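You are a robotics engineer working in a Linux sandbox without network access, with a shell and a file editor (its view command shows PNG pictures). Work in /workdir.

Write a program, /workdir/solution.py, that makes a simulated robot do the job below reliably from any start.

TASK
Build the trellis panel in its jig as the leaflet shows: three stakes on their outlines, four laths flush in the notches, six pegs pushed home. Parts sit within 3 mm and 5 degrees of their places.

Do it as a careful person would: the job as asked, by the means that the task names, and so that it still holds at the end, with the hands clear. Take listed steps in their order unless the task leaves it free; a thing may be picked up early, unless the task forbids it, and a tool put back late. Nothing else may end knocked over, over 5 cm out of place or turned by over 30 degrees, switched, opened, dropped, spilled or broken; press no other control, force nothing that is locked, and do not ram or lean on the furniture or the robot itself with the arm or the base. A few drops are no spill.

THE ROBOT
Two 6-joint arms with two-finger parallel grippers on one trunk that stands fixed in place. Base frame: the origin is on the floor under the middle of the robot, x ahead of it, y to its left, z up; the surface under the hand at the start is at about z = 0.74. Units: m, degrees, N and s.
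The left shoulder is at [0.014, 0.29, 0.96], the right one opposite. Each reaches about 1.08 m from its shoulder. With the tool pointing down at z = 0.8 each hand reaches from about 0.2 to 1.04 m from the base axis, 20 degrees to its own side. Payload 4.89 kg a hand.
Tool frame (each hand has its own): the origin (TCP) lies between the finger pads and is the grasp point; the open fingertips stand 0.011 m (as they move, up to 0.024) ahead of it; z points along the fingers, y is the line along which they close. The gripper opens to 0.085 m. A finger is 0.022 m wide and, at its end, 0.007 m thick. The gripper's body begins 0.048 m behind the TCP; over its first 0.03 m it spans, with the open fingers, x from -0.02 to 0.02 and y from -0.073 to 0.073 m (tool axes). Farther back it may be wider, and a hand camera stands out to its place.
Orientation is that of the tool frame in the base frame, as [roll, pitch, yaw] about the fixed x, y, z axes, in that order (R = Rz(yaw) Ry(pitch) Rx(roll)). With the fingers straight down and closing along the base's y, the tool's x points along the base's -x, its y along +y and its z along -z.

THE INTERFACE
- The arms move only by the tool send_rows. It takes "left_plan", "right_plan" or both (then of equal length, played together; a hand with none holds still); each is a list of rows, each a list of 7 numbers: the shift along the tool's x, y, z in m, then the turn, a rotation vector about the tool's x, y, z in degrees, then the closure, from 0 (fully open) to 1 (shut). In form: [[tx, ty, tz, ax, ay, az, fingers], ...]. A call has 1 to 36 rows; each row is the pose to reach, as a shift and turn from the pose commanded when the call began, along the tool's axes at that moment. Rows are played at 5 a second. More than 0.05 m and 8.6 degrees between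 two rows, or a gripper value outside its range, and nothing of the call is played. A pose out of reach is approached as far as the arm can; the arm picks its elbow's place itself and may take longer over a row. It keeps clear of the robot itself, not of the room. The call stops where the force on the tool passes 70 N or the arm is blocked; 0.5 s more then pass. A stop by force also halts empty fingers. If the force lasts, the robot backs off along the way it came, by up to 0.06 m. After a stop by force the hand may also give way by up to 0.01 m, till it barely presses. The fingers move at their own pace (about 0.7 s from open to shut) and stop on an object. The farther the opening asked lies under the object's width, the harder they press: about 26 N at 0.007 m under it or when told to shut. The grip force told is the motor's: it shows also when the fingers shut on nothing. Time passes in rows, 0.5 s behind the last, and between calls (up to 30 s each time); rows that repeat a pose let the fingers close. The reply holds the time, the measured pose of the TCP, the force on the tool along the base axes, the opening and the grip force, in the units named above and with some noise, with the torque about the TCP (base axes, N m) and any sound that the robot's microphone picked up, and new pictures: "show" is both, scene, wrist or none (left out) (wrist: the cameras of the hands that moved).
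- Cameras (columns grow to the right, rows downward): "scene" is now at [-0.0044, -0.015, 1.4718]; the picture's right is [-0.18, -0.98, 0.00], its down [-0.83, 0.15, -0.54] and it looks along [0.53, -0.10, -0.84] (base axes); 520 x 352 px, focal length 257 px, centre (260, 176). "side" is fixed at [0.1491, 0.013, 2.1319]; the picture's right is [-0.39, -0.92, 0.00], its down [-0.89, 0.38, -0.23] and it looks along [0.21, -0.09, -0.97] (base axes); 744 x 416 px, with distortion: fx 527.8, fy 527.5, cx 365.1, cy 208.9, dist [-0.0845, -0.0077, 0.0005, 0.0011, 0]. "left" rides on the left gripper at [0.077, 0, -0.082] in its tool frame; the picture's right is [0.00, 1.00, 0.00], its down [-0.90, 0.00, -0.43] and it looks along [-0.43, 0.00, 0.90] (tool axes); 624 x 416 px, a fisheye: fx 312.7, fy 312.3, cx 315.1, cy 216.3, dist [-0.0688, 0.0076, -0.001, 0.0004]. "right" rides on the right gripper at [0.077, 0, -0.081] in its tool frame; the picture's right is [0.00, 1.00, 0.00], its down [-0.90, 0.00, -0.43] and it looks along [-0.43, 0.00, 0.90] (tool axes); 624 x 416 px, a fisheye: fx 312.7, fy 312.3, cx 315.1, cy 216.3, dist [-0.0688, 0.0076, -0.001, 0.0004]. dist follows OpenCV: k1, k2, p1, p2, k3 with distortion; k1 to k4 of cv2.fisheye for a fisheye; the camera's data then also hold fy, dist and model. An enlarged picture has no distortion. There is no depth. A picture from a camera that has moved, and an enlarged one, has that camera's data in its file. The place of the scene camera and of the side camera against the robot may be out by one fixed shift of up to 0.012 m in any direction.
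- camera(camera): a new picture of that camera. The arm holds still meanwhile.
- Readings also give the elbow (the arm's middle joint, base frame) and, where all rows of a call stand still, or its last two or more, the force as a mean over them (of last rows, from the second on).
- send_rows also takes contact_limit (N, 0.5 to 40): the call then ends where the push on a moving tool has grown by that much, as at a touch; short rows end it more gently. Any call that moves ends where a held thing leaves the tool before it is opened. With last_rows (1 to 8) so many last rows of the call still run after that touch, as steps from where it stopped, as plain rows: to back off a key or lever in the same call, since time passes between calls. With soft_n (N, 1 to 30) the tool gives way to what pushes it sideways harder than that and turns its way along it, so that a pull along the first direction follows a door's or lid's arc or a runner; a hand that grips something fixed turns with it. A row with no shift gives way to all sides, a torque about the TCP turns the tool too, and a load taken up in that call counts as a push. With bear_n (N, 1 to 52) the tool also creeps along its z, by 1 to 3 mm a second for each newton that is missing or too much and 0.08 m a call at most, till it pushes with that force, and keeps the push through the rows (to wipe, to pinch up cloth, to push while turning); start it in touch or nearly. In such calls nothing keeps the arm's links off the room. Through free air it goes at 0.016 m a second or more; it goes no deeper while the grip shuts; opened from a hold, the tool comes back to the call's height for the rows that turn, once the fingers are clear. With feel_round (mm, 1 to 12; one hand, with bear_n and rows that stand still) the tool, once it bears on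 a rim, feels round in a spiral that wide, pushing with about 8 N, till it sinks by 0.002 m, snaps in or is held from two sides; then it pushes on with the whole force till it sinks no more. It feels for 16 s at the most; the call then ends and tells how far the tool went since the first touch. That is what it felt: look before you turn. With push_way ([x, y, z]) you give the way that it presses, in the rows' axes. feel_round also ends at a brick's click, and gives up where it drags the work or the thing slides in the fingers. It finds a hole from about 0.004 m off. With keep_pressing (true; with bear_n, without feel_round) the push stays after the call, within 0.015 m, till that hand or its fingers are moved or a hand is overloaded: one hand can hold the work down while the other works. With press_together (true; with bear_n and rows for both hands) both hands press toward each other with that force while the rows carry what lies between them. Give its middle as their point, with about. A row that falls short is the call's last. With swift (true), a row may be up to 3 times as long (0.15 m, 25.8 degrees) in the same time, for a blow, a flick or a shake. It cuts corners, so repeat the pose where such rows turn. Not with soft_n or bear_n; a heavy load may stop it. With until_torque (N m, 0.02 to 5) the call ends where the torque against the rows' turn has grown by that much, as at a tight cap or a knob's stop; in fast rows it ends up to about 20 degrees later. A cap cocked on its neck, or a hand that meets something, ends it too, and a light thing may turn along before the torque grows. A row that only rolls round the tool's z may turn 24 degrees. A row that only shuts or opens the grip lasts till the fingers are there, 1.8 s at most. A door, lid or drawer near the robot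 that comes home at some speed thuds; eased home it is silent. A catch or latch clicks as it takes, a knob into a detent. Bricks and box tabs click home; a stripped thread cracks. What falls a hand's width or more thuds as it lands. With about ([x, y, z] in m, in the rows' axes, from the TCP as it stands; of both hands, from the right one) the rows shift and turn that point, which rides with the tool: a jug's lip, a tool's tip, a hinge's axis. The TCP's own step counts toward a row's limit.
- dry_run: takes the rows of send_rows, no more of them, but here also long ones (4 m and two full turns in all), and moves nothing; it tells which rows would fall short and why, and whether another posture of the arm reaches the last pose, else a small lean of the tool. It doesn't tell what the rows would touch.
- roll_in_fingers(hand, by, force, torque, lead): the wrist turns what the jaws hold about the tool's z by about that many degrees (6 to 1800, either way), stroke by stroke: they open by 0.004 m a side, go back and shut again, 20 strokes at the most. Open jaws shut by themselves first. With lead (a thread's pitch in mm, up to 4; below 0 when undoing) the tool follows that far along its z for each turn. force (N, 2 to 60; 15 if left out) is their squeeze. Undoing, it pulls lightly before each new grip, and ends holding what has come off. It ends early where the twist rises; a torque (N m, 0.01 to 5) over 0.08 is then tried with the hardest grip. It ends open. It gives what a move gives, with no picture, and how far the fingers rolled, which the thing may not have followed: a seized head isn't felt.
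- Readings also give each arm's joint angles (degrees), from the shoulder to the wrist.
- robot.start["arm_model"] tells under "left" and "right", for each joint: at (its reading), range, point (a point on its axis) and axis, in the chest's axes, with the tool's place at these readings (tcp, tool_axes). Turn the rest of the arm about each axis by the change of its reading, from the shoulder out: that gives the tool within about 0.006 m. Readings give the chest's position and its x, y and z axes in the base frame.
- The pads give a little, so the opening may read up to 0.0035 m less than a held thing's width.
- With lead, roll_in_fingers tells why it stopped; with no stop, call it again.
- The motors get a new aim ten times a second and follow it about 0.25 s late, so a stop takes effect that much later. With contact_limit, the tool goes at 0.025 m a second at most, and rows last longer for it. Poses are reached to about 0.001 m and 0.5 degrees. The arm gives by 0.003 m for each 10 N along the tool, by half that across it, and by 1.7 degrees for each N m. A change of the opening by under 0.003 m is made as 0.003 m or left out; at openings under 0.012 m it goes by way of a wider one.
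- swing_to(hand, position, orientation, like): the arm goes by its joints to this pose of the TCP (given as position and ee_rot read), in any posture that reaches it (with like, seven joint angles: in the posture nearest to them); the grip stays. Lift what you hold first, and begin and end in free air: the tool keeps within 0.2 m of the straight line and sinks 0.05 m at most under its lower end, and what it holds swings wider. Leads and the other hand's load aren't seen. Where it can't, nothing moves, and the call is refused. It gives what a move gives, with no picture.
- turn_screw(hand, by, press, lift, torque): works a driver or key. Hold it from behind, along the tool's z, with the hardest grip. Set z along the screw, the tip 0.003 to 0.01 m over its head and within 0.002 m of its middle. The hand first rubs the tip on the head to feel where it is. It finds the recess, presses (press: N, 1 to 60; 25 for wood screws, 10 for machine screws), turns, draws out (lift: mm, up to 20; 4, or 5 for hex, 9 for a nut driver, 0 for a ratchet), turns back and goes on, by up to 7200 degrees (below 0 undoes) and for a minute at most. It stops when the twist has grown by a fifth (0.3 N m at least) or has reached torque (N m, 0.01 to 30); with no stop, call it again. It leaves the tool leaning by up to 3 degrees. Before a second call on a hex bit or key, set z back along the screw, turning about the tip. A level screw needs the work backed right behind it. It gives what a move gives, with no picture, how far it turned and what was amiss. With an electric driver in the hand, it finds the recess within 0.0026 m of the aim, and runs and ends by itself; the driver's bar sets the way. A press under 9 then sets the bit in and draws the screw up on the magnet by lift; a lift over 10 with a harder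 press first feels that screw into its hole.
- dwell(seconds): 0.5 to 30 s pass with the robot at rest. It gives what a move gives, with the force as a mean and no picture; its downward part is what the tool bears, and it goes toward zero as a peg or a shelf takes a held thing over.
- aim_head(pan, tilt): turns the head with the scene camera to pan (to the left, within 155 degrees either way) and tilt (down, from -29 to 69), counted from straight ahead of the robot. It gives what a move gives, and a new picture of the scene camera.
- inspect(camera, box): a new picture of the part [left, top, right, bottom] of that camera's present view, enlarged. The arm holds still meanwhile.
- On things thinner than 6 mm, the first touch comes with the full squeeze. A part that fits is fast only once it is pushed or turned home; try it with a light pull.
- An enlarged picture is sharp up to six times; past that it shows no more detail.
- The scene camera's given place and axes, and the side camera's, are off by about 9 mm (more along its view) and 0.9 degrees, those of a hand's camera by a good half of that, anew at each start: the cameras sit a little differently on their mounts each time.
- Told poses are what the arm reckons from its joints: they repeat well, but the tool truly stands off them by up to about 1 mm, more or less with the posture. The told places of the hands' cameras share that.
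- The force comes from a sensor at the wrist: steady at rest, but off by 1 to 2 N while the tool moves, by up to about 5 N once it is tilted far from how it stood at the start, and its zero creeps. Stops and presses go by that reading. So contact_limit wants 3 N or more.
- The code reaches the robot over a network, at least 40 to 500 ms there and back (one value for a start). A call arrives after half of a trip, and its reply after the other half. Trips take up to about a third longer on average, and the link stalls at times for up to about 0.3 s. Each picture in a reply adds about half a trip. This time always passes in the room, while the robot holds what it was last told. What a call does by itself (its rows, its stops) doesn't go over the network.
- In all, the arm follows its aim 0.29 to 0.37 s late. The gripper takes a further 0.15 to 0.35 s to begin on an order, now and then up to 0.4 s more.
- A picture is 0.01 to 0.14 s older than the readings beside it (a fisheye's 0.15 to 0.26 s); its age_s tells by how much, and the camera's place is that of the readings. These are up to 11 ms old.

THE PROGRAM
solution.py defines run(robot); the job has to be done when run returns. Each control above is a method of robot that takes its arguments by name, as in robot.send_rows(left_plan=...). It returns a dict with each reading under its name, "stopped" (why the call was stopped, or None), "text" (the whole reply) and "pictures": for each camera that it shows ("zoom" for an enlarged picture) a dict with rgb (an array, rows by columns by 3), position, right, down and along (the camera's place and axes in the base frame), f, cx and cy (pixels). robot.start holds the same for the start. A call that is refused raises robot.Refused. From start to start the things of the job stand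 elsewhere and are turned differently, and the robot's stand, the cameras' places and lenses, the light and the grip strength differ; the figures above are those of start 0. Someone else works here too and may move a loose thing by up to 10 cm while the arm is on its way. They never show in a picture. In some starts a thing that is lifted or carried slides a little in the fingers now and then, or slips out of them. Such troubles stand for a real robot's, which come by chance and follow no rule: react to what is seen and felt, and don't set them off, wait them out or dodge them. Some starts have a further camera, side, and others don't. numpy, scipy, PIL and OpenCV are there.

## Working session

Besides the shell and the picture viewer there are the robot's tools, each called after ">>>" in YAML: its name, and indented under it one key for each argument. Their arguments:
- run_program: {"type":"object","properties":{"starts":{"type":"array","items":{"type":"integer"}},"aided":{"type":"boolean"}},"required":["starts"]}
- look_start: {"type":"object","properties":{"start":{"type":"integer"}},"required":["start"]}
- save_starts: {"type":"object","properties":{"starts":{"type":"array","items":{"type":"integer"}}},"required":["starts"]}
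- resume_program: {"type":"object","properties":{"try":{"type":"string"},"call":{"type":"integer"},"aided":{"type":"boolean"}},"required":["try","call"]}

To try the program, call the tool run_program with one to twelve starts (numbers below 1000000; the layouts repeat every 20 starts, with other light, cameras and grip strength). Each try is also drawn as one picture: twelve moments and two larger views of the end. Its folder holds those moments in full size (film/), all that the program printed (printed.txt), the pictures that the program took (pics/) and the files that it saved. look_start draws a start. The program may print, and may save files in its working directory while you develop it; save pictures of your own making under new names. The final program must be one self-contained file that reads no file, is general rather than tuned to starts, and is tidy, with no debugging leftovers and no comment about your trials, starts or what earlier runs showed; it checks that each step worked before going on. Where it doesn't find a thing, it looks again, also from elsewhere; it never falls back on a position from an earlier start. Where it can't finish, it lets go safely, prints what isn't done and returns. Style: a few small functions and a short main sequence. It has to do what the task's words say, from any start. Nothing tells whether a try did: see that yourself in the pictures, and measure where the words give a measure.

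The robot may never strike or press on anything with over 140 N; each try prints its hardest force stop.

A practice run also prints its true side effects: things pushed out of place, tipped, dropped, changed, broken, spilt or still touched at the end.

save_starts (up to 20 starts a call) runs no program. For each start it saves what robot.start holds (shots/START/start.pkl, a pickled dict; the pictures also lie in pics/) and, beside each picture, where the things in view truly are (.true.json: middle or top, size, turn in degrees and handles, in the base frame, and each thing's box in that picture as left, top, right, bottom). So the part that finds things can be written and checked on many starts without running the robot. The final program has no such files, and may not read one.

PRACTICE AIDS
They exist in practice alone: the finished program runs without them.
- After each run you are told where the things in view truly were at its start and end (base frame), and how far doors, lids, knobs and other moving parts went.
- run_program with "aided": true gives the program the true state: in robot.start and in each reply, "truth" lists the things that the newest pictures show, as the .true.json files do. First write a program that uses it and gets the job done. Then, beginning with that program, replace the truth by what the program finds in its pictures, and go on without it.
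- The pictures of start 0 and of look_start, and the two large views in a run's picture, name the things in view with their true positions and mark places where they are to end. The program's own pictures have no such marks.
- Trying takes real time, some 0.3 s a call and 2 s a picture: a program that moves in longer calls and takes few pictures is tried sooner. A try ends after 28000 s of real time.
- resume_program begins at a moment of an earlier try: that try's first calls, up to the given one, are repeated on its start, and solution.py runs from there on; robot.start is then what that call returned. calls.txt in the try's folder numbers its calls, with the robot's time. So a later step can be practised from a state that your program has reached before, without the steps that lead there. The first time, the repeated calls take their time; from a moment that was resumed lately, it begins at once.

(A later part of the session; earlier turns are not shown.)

View /workdir/runs/040_start115/film.png

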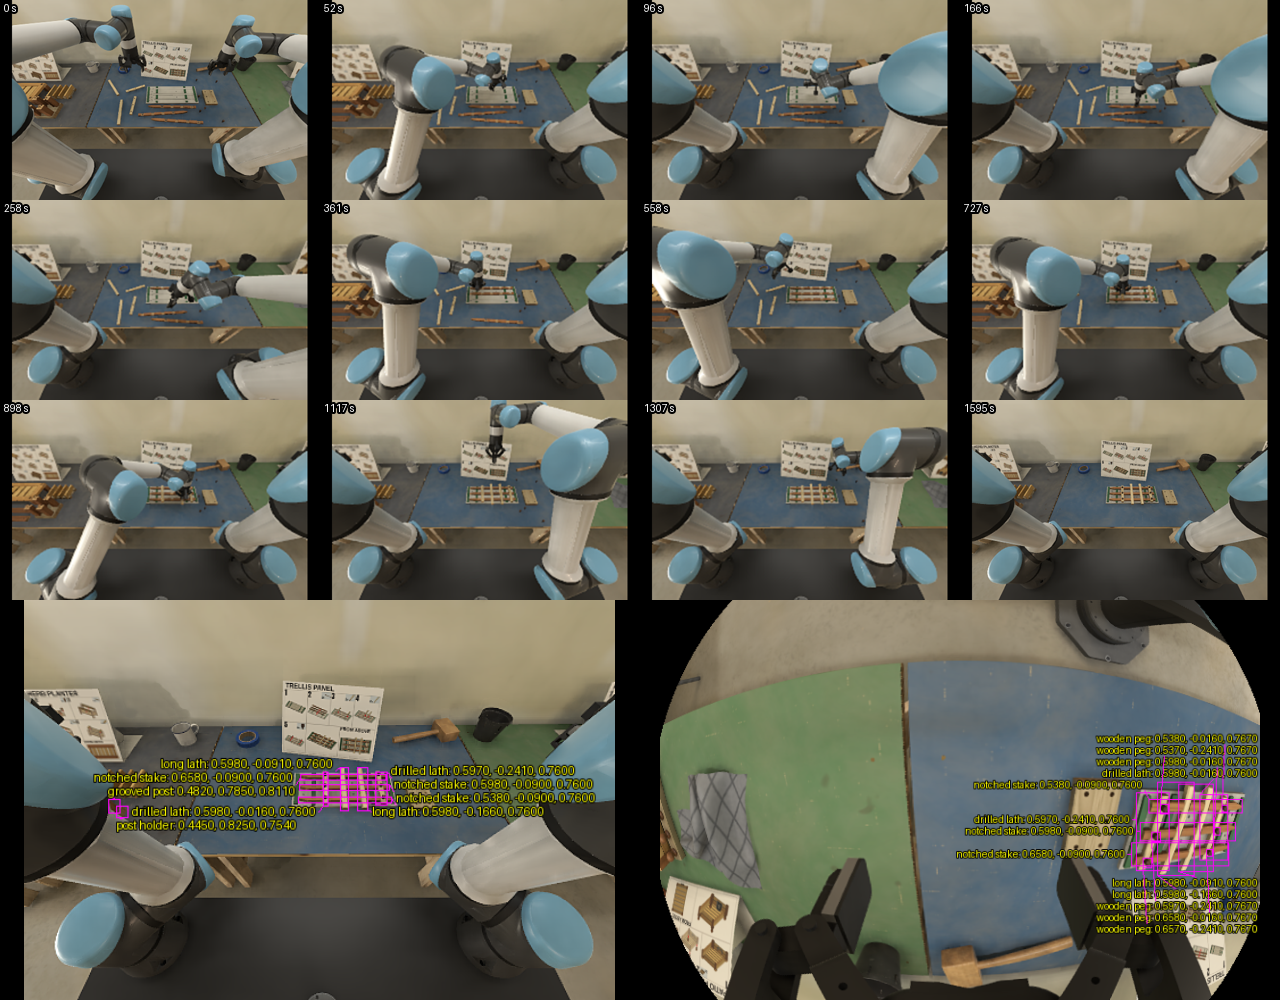

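```bash
cd /workdir && wc -l src/*.py && cat mk.sh && cat src/a_geom.py src/b_view.py
```

```text
   90 src/a_geom.py
  250 src/b_view.py
  297 src/c_parts.py
  119 src/d_hand.py
   34 src/dev.py
   50 src/dev2.py
  218 src/e_cell.py
  112 src/f_plan.py
  260 src/g_job.py
 1430 total
cd /workdir; cat src/[a-g]_*.py src/${1:-dev.py} > solution.py; python -m py_compile solution.py
"""Builds the trellis panel in its jig: three stakes, two drilled laths, two long laths, six pegs.

Poses are 4x4 matrices in the base frame, lengths are metres and angles degrees.
A hand's frame has its origin at the TCP, z up the fingers, y along their closing
line and x away from the hand's camera. A stake's or lath's frame is at its middle,
with x along it (toward a stake's point) and z up; a peg's is in its head, with -z along its shaft.
The jig's frame is at the middle of its plate's top, with x toward the stakes' points.
"""
import contextlib
import copy
import functools
import itertools
from collections import namedtuple

import cv2
import numpy as np
from numpy.linalg import inv, norm
from scipy.ndimage import gaussian_filter, gaussian_filter1d, map_coordinates
from scipy.optimize import least_squares
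from scipy.spatial import ConvexHull
from scipy.spatial.transform import Rotation

TABLE = 0.74
PLATE = 0.012
WIDE = 0.0853
ROWS = (-0.06, 0.0, 0.06)
NOTCHES = (-0.15, -0.075, 0.0, 0.075)
DRILLED = (-0.15, 0.075)
TOOL_AXES = np.diag([-1.0, 1.0, -1.0, 1.0])


class Failed(Exception):
    """A step could not be done."""


# ---------------------------------------------------------------- geometry

def pose(x=0.0, y=0.0, z=0.0, yaw=0.0, pitch=0.0, roll=0.0):
    return frame(Rotation.from_euler("xyz", [roll, pitch, yaw], degrees=True).as_matrix(), (x, y, z))


def frame(axes, origin):
    result = np.eye(4)
    result[:3, :3], result[:3, 3] = axes, origin
    return result


def nudge(step):
    """The pose made of a shift and a rotation vector in radians."""
    return frame(Rotation.from_rotvec(step[3:6]).as_matrix(), step[:3])


def offset(start, end):
    """The shift and the rotation vector from one pose to another, in the first one's axes."""
    step = inv(start) @ end
    return step[:3, 3], Rotation.from_matrix(step[:3, :3]).as_rotvec(degrees=True)


def apply(place, points):
    return np.asarray(points, float) @ place[:3, :3].T + place[:3, 3]


def heading(place):
    return np.degrees(np.arctan2(-place[0, 1], place[1, 1]))


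def wrap(angle):
    return (angle + 180) % 360 - 180


def unit(vectors):
    return vectors / (norm(vectors, axis=-1, keepdims=True) + 1e-12)


def lattice(xs, ys, zs):
    return np.stack(np.meshgrid(xs, ys, zs, indexing="ij"), -1).astype(float)


def circle(radius, z=0.0, count=20):
    turn = np.linspace(0, 2 * np.pi, count, endpoint=False)
    return np.c_[radius * np.cos(turn), radius * np.sin(turn), np.full(count, z)]


def highest(score):
    return np.unravel_index(score.argmax(), score.shape)


def ramp(value, low, high):
    return np.clip((value - low) / (high - low), 0, 1).astype(np.float32)


# ---------------------------------------------------------------- pictures

def told_place(picture):
    axes = np.column_stack([picture["right"], picture["down"], picture["along"]])
    return frame(Rotation.from_matrix(axes).as_matrix(), picture["position"])


class View:
    """A hand camera's picture, with its warmth, greenness and brightness measured against the mat's colour."""

    def __init__(self, picture, hand_pose, opening, mount, mat_colour):
        self.picture, self.hand_pose, self.opening = picture, hand_pose, opening
        self.camera = hand_pose @ mount
        self.rgb = picture["rgb"].astype(np.float32)
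        red, green, blue = np.moveaxis(np.log((self.rgb + 6) / (np.float32(mat_colour) + 6)), -1, 0)
        self.warmth, self.greenness, self.brightness = 2 * red - green - blue, 2 * green - red - blue, red
        self.mat = ramp(-abs(self.warmth), -0.36, -0.2) * ramp(-self.greenness, -0.36, -0.2)

    def project(self, points, camera=None):
        camera = self.camera if camera is None else camera
        lens = self.picture
        ray = (np.asarray(points) - camera[:3, 3]) @ camera[:3, :3]
        if lens.get("model") == "fisheye":
            aside = np.hypot(ray[..., 0], ray[..., 1]) + 1e-12
            angle = np.arctan2(aside, ray[..., 2])
            scale = angle * np.polyval([*lens["dist"][::-1], 1], angle ** 2) / aside
        else:
            scale = 1 / np.maximum(ray[..., 2], 1e-6)
        return ray[..., :2] * scale[..., None] * (lens["f"], lens.get("fy", lens["f"])) + (lens["cx"], lens["cy"])

    def sample(self, image, points):
        """The values of a one-channel image at these points in space; zero outside it."""
        pixels = np.moveaxis(self.project(points), -1, 0)
        return map_coordinates(image, pixels[::-1], order=1, output=np.float32)

    def colours(self, points):
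        return np.stack([self.sample(self.rgb[..., channel], points) for channel in range(3)], -1)

    def shows(self, points):
        """Whether these points are in the picture and not behind the hand's own fingers."""
        pixels = self.project(points)
        size = np.array(self.rgb.shape[1::-1])
        inside = np.all((pixels > 5) & (pixels < size - 6), -1)
        if self.picture.get("model") == "fisheye":
            inside &= norm(pixels - size / 2, axis=-1) < 0.47 * size[0]
        to_hand = inv(self.hand_pose)
        eye = apply(to_hand, self.camera[:3, 3])
        flat = flatten(apply(to_hand, points), eye)
        for solid in finger_solids(self.opening):
            inside &= ~within(ConvexHull(flatten(solid, eye)), flat)
        return inside


def flatten(points, eye):
    """Central projection from the eye onto a level plane below it."""
    return (points[..., :2] - eye[:2]) / np.maximum(eye[2] - points[..., 2:], 1e-3)


def within(hull, flat):
    return np.all(flat @ hull.equations[:, :2].T + hull.equations[:, 2] < 0, -1)


def overhead(view, image, cell, height):
    """The image as a map of a level plane round the camera, and the map's points."""
    span = np.arange(-1.3 * (view.camera[2, 3] - TABLE), 1.3 * (view.camera[2, 3] - TABLE), cell)
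    points = lattice(view.camera[0, 3] + span, view.camera[1, 3] + span, [height])[:, :, 0]
    return view.sample(image, points), points


def mean_of(region):
    return np.float32(region / region.sum())


def fingertip(opening):
    """How far the fingertips stand ahead of the TCP."""
    return 0.024 - (opening - 0.015) ** 2 / 0.38


def finger_solids(opening):
    """Corner points of the palm and of the two fingers' pads, backs and linkages."""
    tip, half = -fingertip(opening), opening / 2
    solids = [lattice((-0.02, 0.02), (-0.07, 0.07), (0.044, 0.07))]
    for side in (-1, 1):
        solids += [lattice((-0.012, 0.012), (side * half, side * (half + 0.009)), (tip - 0.001, tip + 0.04)),
                   lattice((-0.009, 0.009), (side * half, side * (half + 0.012)), (tip + 0.004, tip + 0.04)),
                   np.vstack([lattice((-0.015, 0.015), (side * half, side * (half + 0.03)), (tip + 0.034,)),
                              lattice((-0.02, 0.02), (side * 0.005, side * 0.075), (0.05,))])]
    return [solid.reshape(-1, 3) for solid in solids]


def crosswise(view, points, along):
    """The pixels of points on a contour, and the directions from its left to its right there."""
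    pixels = view.project(points)
    tangent = unit(view.project(points + 1e-4 * along) - pixels)
    return pixels, tangent[:, ::-1] * (-1, 1)


def profiles(image, pixels, across, steps):
    """The image's values across a contour, averaged a little along it."""
    track = pixels[:, None] + steps[:, None] * across[:, None]
    tangent = across[:, None, ::-1] * (1, -1)
    tracks = [np.moveaxis(track + k * tangent, -1, 0)[::-1] for k in (-1, 0, 1)]
    return np.mean([map_coordinates(image, track, order=1) for track in tracks], 0)


def nearest_peak(strength, clear, steps, reach):
    """Where each profile has its nearest strong peak, and whether it has one."""
    clear &= (abs(steps) <= reach) & (strength >= np.roll(strength, 1, 1)) & (strength >= np.roll(strength, -1, 1))
    rows = np.arange(len(strength))
    best = np.argmax(clear * np.sqrt(abs(strength)) / (1 + (steps / reach) ** 2), 1)
    before, peak, after = (strength[rows, best + k] for k in (-1, 0, 1))
    shift = steps[best] + 0.25 * np.clip((before - after) / (2 * (before - 2 * peak + after) - 1e-9), -1, 1)
    return shift[:, None], clear[rows, best]


def find_lines(view, points, along, reach):
    """Searches across a contour for a thin dark line. Gives the pixels found, the way searched and the hits."""
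    pixels, across = crosswise(view, points, along)
    steps = np.arange(-reach - 4, reach + 4.01, 0.25)
    profile = profiles(view.brightness, pixels, across, steps)
    sides = np.array([np.roll(profile, 12, 1), np.roll(profile, -12, 1)])
    clear = (sides.min(0) - profile > 0.05) & (np.ptp(sides, axis=0) < 0.3) & (sides.min(0) > 0.15)
    shift, hits = nearest_peak(gaussian_filter1d(profile, 3, order=2), clear, steps, reach)
    return pixels + shift * across, across, hits


def find_edges(view, points, along, reach, contrast):
    """Like find_lines, for an edge where the contrast image falls; it lies where the two colours mix evenly."""
    pixels, across = crosswise(view, points, along)
    steps = np.arange(-reach - 4, reach + 4.01, 0.25)
    fall = -12 * gaussian_filter1d(profiles(contrast, pixels, across, steps), 3.5, order=1)
    shift, hits = nearest_peak(fall, fall > 0.08, steps, reach)
    pixels = pixels + shift * across
    for half in (2.5, 2.0):
        steps = np.linspace(-half, half, 12)
        colours = np.dstack([profiles(view.rgb[..., channel], pixels, across, steps) for channel in range(3)])
        colours -= colours[:, -1:]
        share = (colours * colours[:, :1]).sum(-1) / ((colours[:, :1] ** 2).sum(-1) + 1e-6)
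        pixels = pixels + (np.clip(share, 0, 1).mean(1, keepdims=True) - 0.5) * 2.2 * half * across
    return pixels, across, hits


# ---------------------------------------------------------------- the jig

def jig_height(points):
    """The height of the bare jig, or of the table beside it, at points in the jig's frame."""
    u, v = points[..., 0], abs(points[..., 1])
    stops = abs(abs(u) - 0.19) < 0.009
    guides = ((abs(u - 0.12) < 0.009) | (abs(u + 0.114) < 0.009)) & (abs((v + 0.03) % 0.06 - 0.03) > 0.0105)
    plate = np.where((abs(u) < 0.204) & (v < 0.087), 0.0, -PLATE)
    return np.where((stops | guides) & (v < 0.082), 0.008, plate)


def jig_outlines():
    """Points on the three printed outlines, and the lines' directions there."""
    lines = []
    for v in ROWS:
        lines.append(((-0.1783, v - 0.007), (-0.1783, v + 0.007), 10))
        for side in (-0.01, 0.01):
            lines += [((-0.172, v + side), (-0.135, v + side), 6), ((-0.095, v + side), (0.1, v + side), 20),
                      ((0.1442, v + 0.9 * side), (0.1683, v + 0.3 * side), 10)]
    points = np.vstack([np.linspace((*a, 0), (*b, 0), count) for a, b, count in lines])
    along = np.vstack([np.tile(unit(np.subtract((*b, 0), (*a, 0))), (count, 1)) for a, b, count in lines])
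    return points, along


def spot_jig(view):
    """The jig's rough pose from its colours, and how well they match. It may seem higher or lower than it is."""
    patch = lattice(*[np.arange(-0.24, 0.24, 0.004)] * 2, [0])[:, :, 0]
    colours = np.float32([(70, 100, 140), (210, 210, 210), (80, 130, 90)])
    results = []
    for height in TABLE + PLATE + np.arange(-0.024, 0.025, 0.008):
        ground = lattice(np.arange(0.2, 1.1, 0.004), np.arange(-0.7, 0.7, 0.004), [height])[:, :, 0]
        image = view.colours(ground)
        for yaw in range(50, 131, 2):
            local = apply(pose(yaw=-yaw), patch)
            rows, columns = np.nonzero((abs(local[..., 0]) < 0.216) & (abs(local[..., 1]) < 0.099))
            local = local[rows.min():rows.max() + 1, columns.min():columns.max() + 1]
            template = colours[np.sign(jig_height(local)).astype(int) + 1]
            match = cv2.matchTemplate(image, template, cv2.TM_CCOEFF_NORMED)
            results.append((pose(*ground[highest(match)] - patch[rows.min(), columns.min()], yaw), match.max()))
    return max(results, key=lambda result: result[1])


def align_outlines(view, jig):
    """Shifts a rough pose of the jig to where most of its outlines fall on dark lines."""
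    dark_lines = cv2.morphologyEx(view.brightness, cv2.MORPH_BLACKHAT, np.ones((7, 7), np.uint8))
    dark_lines = cv2.GaussianBlur(ramp(dark_lines, 0.05, 0.25), (0, 0), 1)
    points = jig_outlines()[0][::2]
    shifts = lattice(np.arange(-0.021, 0.022, 0.003), np.arange(-0.018, 0.0181, 0.001),
                     np.arange(-0.018, 0.019, 0.006)).reshape(-1, 1, 3)
    results = []
    for yaw in np.arange(-3, 3.1, 0.75):
        match = view.sample(dark_lines, apply(jig @ pose(yaw=yaw), points + shifts)).mean(1)
        results.append((jig @ pose(yaw=yaw) @ pose(*shifts[match.argmax(), 0]), match.max()))
    return max(results, key=lambda result: result[1])


def calibrate(views, mount):
    """Finds the camera's true mount and the jig's pose together, from the outlines in several views."""
    points, along = jig_outlines()
    rough = spot_jig(views[0])[0]
    first = max((align_outlines(views[0], rough @ pose(yaw=yaw)) for yaw in (0, 180)), key=lambda found: found[1])[0]
    step, edges = np.zeros(12), {}

    def errors(step):
        places = apply(first @ nudge(step[:6]), points)
        gaps = [((view.project(places, view.hand_pose @ mount @ nudge(step[6:])) - found) * across).sum(1)[good]
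                for view, (found, across, good) in edges.items()]
        return np.concatenate([*gaps, 1e4 * step[3:5], 100 * step[6:9], 50 * step[9:]])

    for new, reach in [([view], 5) for view in views] + [(views, 4), (views, 2)]:
        for view in new:
            view.camera = view.hand_pose @ mount @ nudge(step[6:])
            jig = first @ nudge(step[:6])
            jig = jig if view in edges else align_outlines(view, jig)[0]
            edges[view] = find_lines(view, apply(jig, points), along @ jig[:3, :3].T, reach)
        loss = "soft_l1" if reach > 4 else "cauchy"
        step = least_squares(errors, step, loss=loss, f_scale=0.5, x_scale=1e-3, max_nfev=40).x
    quality = np.sum(abs(errors(step)) < 1) / (len(points) * len(views))
    return mount @ nudge(step[6:]), first @ nudge(step[:6]), quality


def mat_colour(view, jig):
    """The colour of the mat round the jig."""
    sides = lattice(np.arange(-0.3, 0.3, 0.01), (-0.11, -0.1, 0.1, 0.11, 0.12), [-PLATE])
    ends = lattice((-0.25, -0.23, 0.23, 0.25), np.arange(-0.1, 0.1, 0.01), [-PLATE])
    ground = apply(jig, np.vstack([sides.reshape(-1, 3), ends.reshape(-1, 3)]))
    colours = view.colours(ground[view.shows(ground)])
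    blueness = colours[:, 2] / (colours[:, 0] + 10)
    return np.median(colours[blueness >= np.median(blueness)], 0)


def spot_leaflet(view, jig):
    """The middle of the foot of the leaflet that stands behind the jig, with x pointing back."""
    paper = ramp(view.warmth, 0.2, 0.4) * ramp(view.brightness, 0.05, 0.3)
    image, points = overhead(view, paper, 0.004, TABLE)
    image[~view.shows(points)] = 0.5
    image[jig_height(0.9 * apply(inv(jig), points)) >= 0] = 0
    behind = (points[..., 0] > jig[0, 3] + 0.08) & (abs(points[..., 1] - jig[1, 3]) < 0.25)
    patch = lattice(*[0.004 * np.arange(-64, 65)] * 2, [0])[:, :, 0]
    results = []
    for yaw in range(-30, 31, 2):
        back, aside, _ = np.moveaxis(apply(pose(yaw=-yaw), patch), -1, 0)
        face = (abs(back - 0.012) < 0.012) & (abs(aside) < 0.21)
        surround = ~face & (abs(back) < 0.024) & (abs(aside) < 0.25)
        score = behind * cv2.filter2D(image, -1, mean_of(face) - mean_of(surround))
        results.append((pose(*points[highest(score)], yaw), score.max()))
    return max(results, key=lambda result: result[1])[0]
```

```bash
cd /workdir && cat src/c_parts.py src/d_hand.py
```

```text
# ---------------------------------------------------------------- the parts

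ON_BENCH = (0.01, 0.01, 0.0002, 0.1, 0.1, 5)


def block(start, end, bottom=-0.008, top=0.008):
    """Corner points of a length of stick; its edges are chamfered, except where it is cut."""
    low, high = 0.001 * (bottom < 0), 0.0025 * (top > 0)
    return np.array([(x, side * (0.01 - inset), z) for x in (start, end) for side in (-1, 1)
                     for inset, z in ((low, bottom), (0, bottom + low), (0, top - high), (high, top))])


def between(places, length):
    """The stretches of a stick that notches at these places leave whole."""
    cuts = [-length / 2, *(place + side * 0.0104 for place in places for side in (-1, 1)), length / 2]
    return list(zip(cuts[::2], cuts[1::2]))


class Part:
    """A kind of part. Its shape is a list of convex pieces."""

    def __init__(self, name, pieces, roll=0):
        self.name, self.pieces, self.roll = name, pieces, roll
        self.corners = np.vstack(pieces)
        self.extent = self.corners.max(0)

    def marks(self, eye):
        """Points on edges that show within the silhouette, and the edges' directions."""
        return np.empty((0, 3)), np.empty((0, 3))

    def shows_at(self, view, place):
        """Whether each stretch of the part's top would fall on the part's colour."""
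        length, width, height = self.extent - (0.003, 0.003, 0.002)
        top = lattice(np.linspace(-length, length, 40), np.linspace(-width, width, 5), [height])
        likeness = view.sample(self.likeness(view), apply(place, top))
        return all(stretch.mean() > 0.7 for stretch in np.array_split(likeness, int(length / 0.013) + 1))


class Stick(Part):
    """A stake or lath."""

    width, depth, viewing_distance, twists = 0.02, 0.008, 0.27, (0,)
    play_in_hand = (0.005, 0.001, 0.001, 0.1, 1, 0.5)

    @property
    def half(self):
        return self.extent[0]

    def contrast(self, view):
        return view.warmth

    def rolled(self, roll):
        """The kind that stands for this one when it is rolled about its length."""
        kind = copy.copy(self)
        rise = -self.depth - apply(pose(roll=roll), self.corners)[:, 2].min()
        Part.__init__(kind, self.name, [apply(pose(z=rise, roll=roll), piece) for piece in self.pieces], roll)
        return kind

    def spot(self, view, weight):
        """Rough poses of what may be such sticks, with scores."""
        image, points = overhead(view, self.likeness(view), 0.003, TABLE + 0.014)
        image *= weight(view, points)
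        count = int(self.half / 0.003) + 9
        patch = lattice(*[0.003 * np.arange(-count, count + 1)] * 2, [0])[:, :, 0]
        yaws, scores = np.arange(0, 180, 2.5), []
        for yaw in yaws:
            along, across, _ = np.moveaxis(abs(apply(pose(yaw=-yaw), patch)), -1, 0)
            body, ends = along < self.half, abs(along - self.half - 0.013) < 0.009
            kernel = (mean_of(body & (across < 0.008)) - 0.7 * mean_of(body & (abs(across - 0.02) < 0.004))
                      - 0.4 * mean_of(ends & (across < 0.008)))
            scores.append(cv2.filter2D(image, -1, kernel))
        best, turn = np.max(scores, 0), yaws[np.argmax(scores, 0)]
        return [(pose(*points[cell][:2], TABLE + 0.008, turn[cell]), best[cell]) for cell in peaks(best, 0.6, 11)]

    def middle_line(self, views, rough):
        """The pose near a rough one whose two halves stand out best, in all views, from what lies beside them."""
        halves, section = [], (np.arange(-0.021, 0.021, 0.0015), np.arange(0, 0.04, 0.0015))
        for side in (-1, 1):
            space, ridge = apply(rough, lattice(side * self.half * np.linspace(0.3, 0.9, 12), *section)), 0
            for view in views:
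                across = unit(np.cross(space - view.camera[:3, 3], rough[:3, 0]))
                values = [view.sample(self.contrast(view), space + k * across) for k in (-0.005, 0.005, -0.016, 0.016)]
                ridge += ramp(np.minimum(*values[:2]) - np.maximum(*values[2:]), 0, 0.3).mean(0)
            halves.append(space.mean(0)[highest(gaussian_filter(ridge, 1.5))])
        x, y, z = unit(halves[1] - halves[0])
        return pose(*np.mean(halves, 0), *np.degrees([np.arctan2(y, x), -np.arcsin(z)]))

    def guesses(self, views, rough):
        """Kinds with poses to start a fit from and their freedom: flat on the bench, or resting on something."""
        shifts = [pose(x, 0, 0, yaw) for x in (0, -0.012, 0.012) for yaw in (0, 180)]
        for roll in (0, 90, -90, 180):
            yield self.rolled(roll), [rough @ shift for shift in shifts], ON_BENCH
        line = self.middle_line(views, rough)
        for roll in (0, 90, -90, 180, 30, -30, 60, -60, 120, -120, 150, -150):
            yield self.rolled(roll), [line @ shift for shift in shifts], (0.01, 0.01, 0.01, 3, 5, 5)

    def keys(self, points):
        """The groups of contour points that all have to match: the whole, the notches and each end."""
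        along = points[:, 0]
        notches = abs(along[:, None] - self.notches).min(1) < 0.0105
        return [abs(along) < 1, notches, along > self.half - self.point, along < 0.001 - self.half]

    def grips(self, place):
        """Poses of the hand that would take the stick where it lies, with their costs."""
        return [(place @ pose(yaw=yaw) @ pose(along, 0, 0.019), 40 * abs(along - self.hold))
                for yaw in (0, 180) for along in self.hold + 0.0075 * np.arange(-8, 6) if along > 0.012 - self.half]


class Stake(Stick):
    notches, point = NOTCHES, 0.03
    hold, turns, press_points = -0.0375, (0,), (-0.1125, 0.1125)

    def __init__(self):
        blocks = [block(start, min(end, 0.14)) for start, end in between(NOTCHES, 0.36)]
        taper = ((0.1525, 0.0075), (0.18, 0.002))
        point = [(x, y, z) for x, half in taper for y in (-half, half) for z in (-0.008, 0.008)]
        super().__init__("stake", [block(-0.18, 0.14, top=0), np.vstack([block(0.139, 0.14), point]), *blocks])

    def marks(self, eye):
        """The top edges of those walls of the notches that face away from the eye."""
        points = lattice(np.ravel(between(NOTCHES, 0.36))[1:-1], np.linspace(-0.005, 0.005, 6), [0.008]).reshape(-1, 3)
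        ways = np.repeat([(0, 1, 0), (0, -1, 0)] * 4, 6, 0)
        shown = (ways[:, 1] * (points[:, 0] - eye[0]) > 0) & (self.roll == 0)
        return points[shown], ways[shown]

    def likeness(self, view):
        return ramp(view.warmth, 0.9, 1.2) * ramp(view.brightness, -0.1, 0.3)


class Lath(Stick):
    notches, point = ROWS, 0.001
    hold, turns, press_points = -0.03, (0, 180), (-0.06, 0.06)

    def __init__(self, name, length):
        blocks = [block(start, end) for start, end in between(ROWS, length)]
        super().__init__(name, [block(-length / 2, length / 2, bottom=0), *blocks])

    def contrast(self, view):
        return np.minimum(view.warmth, 2.05 - view.warmth)

    def likeness(self, view):
        unstained = ramp(2 * view.greenness - view.warmth, -1.35, -1.15)
        return unstained * ramp(view.warmth, 0.2, 0.4) * ramp(view.brightness, 0, 0.3)


class Peg(Part):
    width, depth, viewing_distance, twists = 0.014, 0.014, 0.17, (0, -40, 40)
    hold, turns, press_points = 0, range(0, 360, 15), (0,)
    play_in_hand = (0.001, 0.001, 0.001, 3, 3, 1)

    def __init__(self):
        head = [circle(0.0068, -0.0062), circle(0.0068, 0.0042), circle(0.0042, 0.0069)]
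        shaft = [circle(0.0038, -0.0062), circle(0.0038, -0.018), circle(0.0022, -0.0209)]
        super().__init__("peg", [np.vstack(head), np.vstack(shaft)])

    def contrast(self, view):
        return view.warmth - 0.5 * view.brightness

    def likeness(self, view):
        return ramp(view.warmth, 0.45, 0.75) * ramp(-view.brightness, -0.55, -0.3)

    def spot(self, view, weight):
        image, points = overhead(view, self.likeness(view), 0.0015, TABLE + 0.014)
        image *= weight(view, points)
        radius = norm(lattice(*[0.0015 * np.arange(-14, 15)] * 2, [0])[:, :, 0], axis=-1)
        score = cv2.filter2D(image, -1, mean_of(radius < 0.0068) - 1.3 * mean_of(abs(radius - 0.017) < 0.004))
        return [(pose(*points[cell]), score[cell]) for cell in peaks(score, 0.55, 9)]

    def guesses(self, views, rough):
        """The head is where all views show a peg's colour. The peg stands on the bench, or points any way."""
        span = np.arange(-0.03, 0.03, 0.0015)
        space = lattice(rough[0, 3] + span, rough[1, 3] + span, TABLE + 0.03 + span)
        solid = np.min([view.sample(self.likeness(view), space) for view in views], 0)
        score = gaussian_filter(solid, 2.5, mode="constant") - 6 * norm((space - rough[:3, 3])[..., :2], axis=-1)
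        head = space[highest(score)]
        yield self, [pose(*head[:2], TABLE + 0.021)], ON_BENCH
        leans = [(0, 0), (0, 180), *itertools.product(range(0, 360, 45), (35, 90))]
        yield self, [pose(*head, yaw, pitch) @ pose(z=0.001) for yaw, pitch in leans], (0.01, 0.01, 0.01, 12, 12, 1)

    def keys(self, points):
        return [points[:, 2] > -0.007, points[:, 2] < -0.008]

    def grips(self, place):
        """A peg is taken by its head; where it lies hemmed in, it may be taken any way round."""
        head, axis = place[:3, 3], place[:3, 2]
        bearing = np.degrees(np.arctan2(axis[1], axis[0]))
        if axis[2] > 0.99:
            stances = [(yaw, pitch, abs(pitch) / 10) for yaw in self.turns for pitch in (0, -20, 20)]
        else:
            stances = itertools.product((bearing, bearing + 180), (0, -15, 15, -30, 45, 58), [0])
        grips = [(pose(*head, yaw, pitch) @ pose(-along, 0, 0.0185), cost + 60 * abs(along))
                 for yaw, pitch, cost in stances for along in (0, -0.0075, 0.0075)]
        if abs(axis[2]) < 0.3:
            stances = itertools.product(range(0, 360, 30), (0, -20, 20), (0, -0.004, 0.004, -0.008, 0.008))
            middle = head - 0.007 * axis
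            grips += [(pose(*middle, yaw, pitch) @ pose(along, 0, 0.0185), 4 + abs(pitch) / 10 + 200 * abs(along))
                      for yaw, pitch, along in stances]
        return grips


class Hole(Part):
    """The mouth of a hole in a drilled lath, in the frame of the peg that belongs there."""

    def __init__(self):
        super().__init__("hole", [circle(0.0042, -0.006)])

    def contrast(self, view):
        return -view.brightness


STAKE, DRILLED_LATH, LONG_LATH = Stake(), Lath("drilled lath", 0.166), Lath("long lath", 0.21)
PEG, HOLE = Peg(), Hole()
STEPS = [*((STAKE, pose(0, v, 0.008)) for v in ROWS),
         *((DRILLED_LATH, pose(u, 0, 0.008, 90)) for u in DRILLED),
         *((LONG_LATH, pose(u, 0, 0.008, 90)) for u in NOTCHES if u not in DRILLED),
         *((PEG, pose(u, v, 0.022)) for u in DRILLED for v in ROWS)]


def contour(part, place, view):
    """Points on the part's silhouette and on its notches' edges, with the part's wood to their left."""
    eye = view.camera[:3, 3]
    pieces = [apply(place, piece) for piece in part.pieces]
    hulls = [ConvexHull(flatten(piece, eye)) for piece in pieces]
    points, along = [], []
    for piece, hull in zip(pieces, hulls):
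        ring = piece[hull.vertices]
        for start, end in zip(ring, np.roll(ring, -1, 0)):
            count = int(np.clip(norm(end - start) / 0.0025, 1, 40))
            points += [start + (k + 0.5) / count * (end - start) for k in range(count)]
            along += [unit(end - start)] * count
    points, along = np.array(points), np.array(along)
    beside = flatten(points + 0.0003 * unit(np.cross(along, eye - points)), eye)
    outer = ~np.any([within(hull, beside) for hull in hulls], 0)
    marks, ways = part.marks(apply(inv(place), eye))
    points, along = np.vstack([points[outer], apply(place, marks)]), np.vstack([along[outer], ways @ place[:3, :3].T])
    shown = view.shows(points)
    return points[shown], along[shown]


def fit(part, views, place, freedom, reaches=(8, 4, 2.5)):
    """Moves a guessed pose onto the part's edges, mostly within the given freedom along and about its own axes.

    Gives the pose, the contour's points in the part's frame and which of them lie on an edge.
    """
    weights, step = 1 / np.r_[freedom[:3], np.radians(freedom[3:])], np.zeros(6)

    def gaps(step):
        return np.concatenate([((view.project(apply(place @ nudge(step), points)) - found) * across).sum(1)
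                               for view, points, found, across, _ in edges])

    for reach in reaches:
        edges, current = [], place @ nudge(step)
        for view in views:
            points, along = contour(part, current, view)
            found = find_edges(view, points, along, reach, part.contrast(view))
            edges.append((view, apply(inv(current), points), *found))
        good = np.concatenate([edge[-1] for edge in edges])
        if not good.any():
            return current, np.zeros((1, 3)), np.zeros(1, bool)

        def errors(step):
            gap = gaps(step)[good] * 5 / reach
            return np.r_[np.sign(gap) * np.sqrt(np.log1p(gap ** 2) * 12 * len(views) / len(good)), weights * step]

        step = least_squares(errors, step, x_scale=1e-3, max_nfev=25).x
    return place @ nudge(step), np.vstack([edge[1] for edge in edges]), good & (abs(gaps(step)) < 1.3)


def peaks(score, least, apart):
    """The cells of a map's local maxima."""
    around = cv2.dilate(score, np.ones((apart, apart), np.uint8))
    return [tuple(cell) for cell in np.argwhere((score > least) & (score >= around))]


def best_fit(part, views, guesses, freedom, whole=True):
    """The best of the fits from these guesses, and the share of its contour that matches where it matches least."""
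    def rated(guess, reaches):
        place, points, hits = fit(part, views, guess, freedom, reaches)
        shares = [hits[group].mean() for group in part.keys(points) if group.any()] if whole else [hits.mean()]
        return place, min(shares), np.mean(shares)

    tried = sorted((rated(guess, (8, 4)) for guess in guesses), key=lambda result: -result[2])
    return max((rated(result[0], (6, 3, 2)) for result in tried[:3]), key=lambda result: result[2])[:2]


def recognise(part, views, rough):
    """How a part lies near a rough pose: its kind, its pose and how well it matches. Plainer answers are preferred."""
    best = part, rough, 0
    for kind, guesses, freedom in part.guesses(views, rough):
        place, match = best_fit(kind, views, guesses, freedom)
        if match > best[2] + 0.1:
            best = kind, place, match
        if best[2] > 0.75:
            break
    return best


# ---------------------------------------------------------------- the arms

@functools.lru_cache(maxsize=64)
def hand_points(opening):
    """Points on the hand's fingers, body, camera and wrist."""
    boxes = [lattice(xs, (-0.025, 0.025), (0.075, 0.135)).reshape(-1, 3) for xs in ((-0.105, -0.06), (0.03, 0.058))]
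    edges = [np.linspace(start, end, int(norm(end - start) / 0.004) + 2)
             for solid in finger_solids(opening) + boxes for start, end in itertools.combinations(solid, 2)]
    return np.vstack([*edges, *(circle(0.045, z) for z in (0.08, 0.12, 0.16, 0.2, 0.25, 0.3))])


def aimed(point, distance, yaw=0.0, pitch=0.0, roll=0.0):
    """The hand's pose from which its camera sees a point from that far, a little above the picture's middle."""
    return pose(*point, yaw, pitch, roll) @ pose(0.077 - 0.2 * distance, 0, 0.98 * distance - 0.082)


class Hand:
    """One arm with its gripper and camera. Its pose is the measured one, its aim the commanded one."""

    def __init__(self, robot, name):
        self.robot, self.name = robot, name
        self.read(robot.start)
        self.closure = 0.0
        self.shoulder = np.add(robot.start["chest position"], robot.start["arm_model"][name]["point"][0])
        self.home = pose(0.42, np.copysign(0.62, self.shoulder[1]), TABLE + 0.34)
        self.mount = inv(self.pose) @ told_place(robot.start["pictures"][name])
        self.mat_colour = np.full(3, 90.0)
        self.jig = None

    def read(self, reply):
        roll, pitch, yaw = reply[self.name + "_ee_rot"]
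        self.pose = self.aim = pose(*reply[self.name + "_position"], yaw, pitch, roll) @ TOOL_AXES
        self.opening, self.reply = reply[self.name + "_width"], reply

    def bearing(self, place):
        """The heading of the arm's upright plane for a pose of the hand."""
        x, y, _ = apply(place, (0, 0, 0.242)) - self.shoulder
        skew = np.arcsin(0.134 / max(np.hypot(x, y), 0.134))
        return np.degrees(np.arctan2(y, x) + np.copysign(skew, self.shoulder[1]))

    def margin(self, place):
        """Roughly how far a pose lies within the arm's reach, with the forearm off the trunk and the bench."""
        bearing = self.bearing(place)
        outward, normal = pose(yaw=bearing)[:3, :2].T
        link = unit(np.cross(normal, place[:3, 2]))
        wrist = apply(place, (0, 0, 0.242)) - 0.1 * link
        stretch = np.hypot((wrist - self.shoulder) @ outward, wrist[2] - self.shoulder[2])
        twist = np.degrees(np.arctan2(link @ place[:3, 1], link @ place[:3, 0]))
        across = -bearing * np.sign(self.shoulder[1])
        return min(0.8 - stretch, 3 * (stretch - 0.16), (160 - abs(twist)) / 200, (53 - across) / 200,
                   wrist[2] - TABLE - 0.11)

    def path(self, start, goal, step):
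        """Poses along a straight line; the wrist turns the way that its stops allow."""
        turns = [self.bearing(end) + wrap(heading(end) - self.bearing(end)) for end in (start, goal)]
        leans = [pose(yaw=-turn)[:3, :3] @ end[:3, :3] for turn, end in zip(turns, (start, goal))]
        lean = Rotation.from_matrix(leans[0].T @ leans[1]).as_rotvec()
        shift = goal[:3, 3] - start[:3, 3]
        count = int(max(norm(shift) / step, (abs(turns[1] - turns[0]) + np.degrees(norm(lean))) / 7)) + 1
        return [pose(*start[:3, 3] + share * shift, turns[0] + share * (turns[1] - turns[0]))
                @ frame(leans[0], 0) @ nudge(np.r_[0, 0, 0, share * lean])
                for share in np.arange(1, count + 1) / count]

    def play(self, poses, **options):
        """Goes through the poses. Only a move that feels for contact may be stopped."""
        for first in range(0, len(poses), 24):
            batch = (self.path(self.pose, poses[first], 0.045) + poses[first + 1:first + 24])[:36]
            rows = [[*map(float, np.concatenate(offset(self.aim @ TOOL_AXES, place @ TOOL_AXES))), self.closure]
                    for place in batch]
            try:
                self.read(self.robot.send_rows(**{self.name + "_plan": rows}, **options))
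            except self.robot.Refused as refusal:
                raise Failed(f"the {self.name} arm refused a move: {refusal}") from refusal
            if "contact_limit" in options:
                if self.reply["stopped"]:
                    return
                self.aim = batch[-1]
            elif self.reply["stopped"]:
                raise Failed(self.reply["stopped"].split(";")[0])

    def move(self, goal, step=0.04, rest=0, **options):
        self.play(self.path(self.pose, goal, step) + [goal] * rest, **options)

    def settle(self, goal):
        """Goes to the goal and takes out what error is left."""
        for _ in range(4):
            self.move(goal, 0.02, rest=2)
            shift, turn = map(norm, offset(self.pose, goal))
            if shift < 0.00025 and turn < 0.16:
                break
        if shift > 0.003 or turn > 2:
            raise Failed(f"the {self.name} hand doesn't get to its place")

    def feel(self, goal, limit=4.0, beyond=0.0, step=0.0015):
        """Creeps down to the goal, or beyond it, till it touches something; gives its height over the goal."""
        self.move(pose(z=-beyond) @ goal, step, contact_limit=limit)
        return self.pose[2, 3] - goal[2, 3]

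    def rise(self, height, step=0.01):
        self.move(pose(z=height) @ self.pose, step)

    def set_fingers(self, opening):
        closure = float(np.clip(1 - opening / WIDE, 0, 1))
        if closure != self.closure:
            self.closure = closure
            self.play([self.aim] * 3)

    def holds(self):
        return self.reply[self.name + "_grasp_force"] > 6 and self.opening > 0.004

    def check_grip(self, part):
        if not self.holds():
            raise Failed(f"the {self.name} hand doesn't hold the {part.name}")

    def look(self):
        self.play([self.aim] * 2, show="wrist")
        return View(self.reply["pictures"][self.name], self.pose, self.opening, self.mount, self.mat_colour)
```

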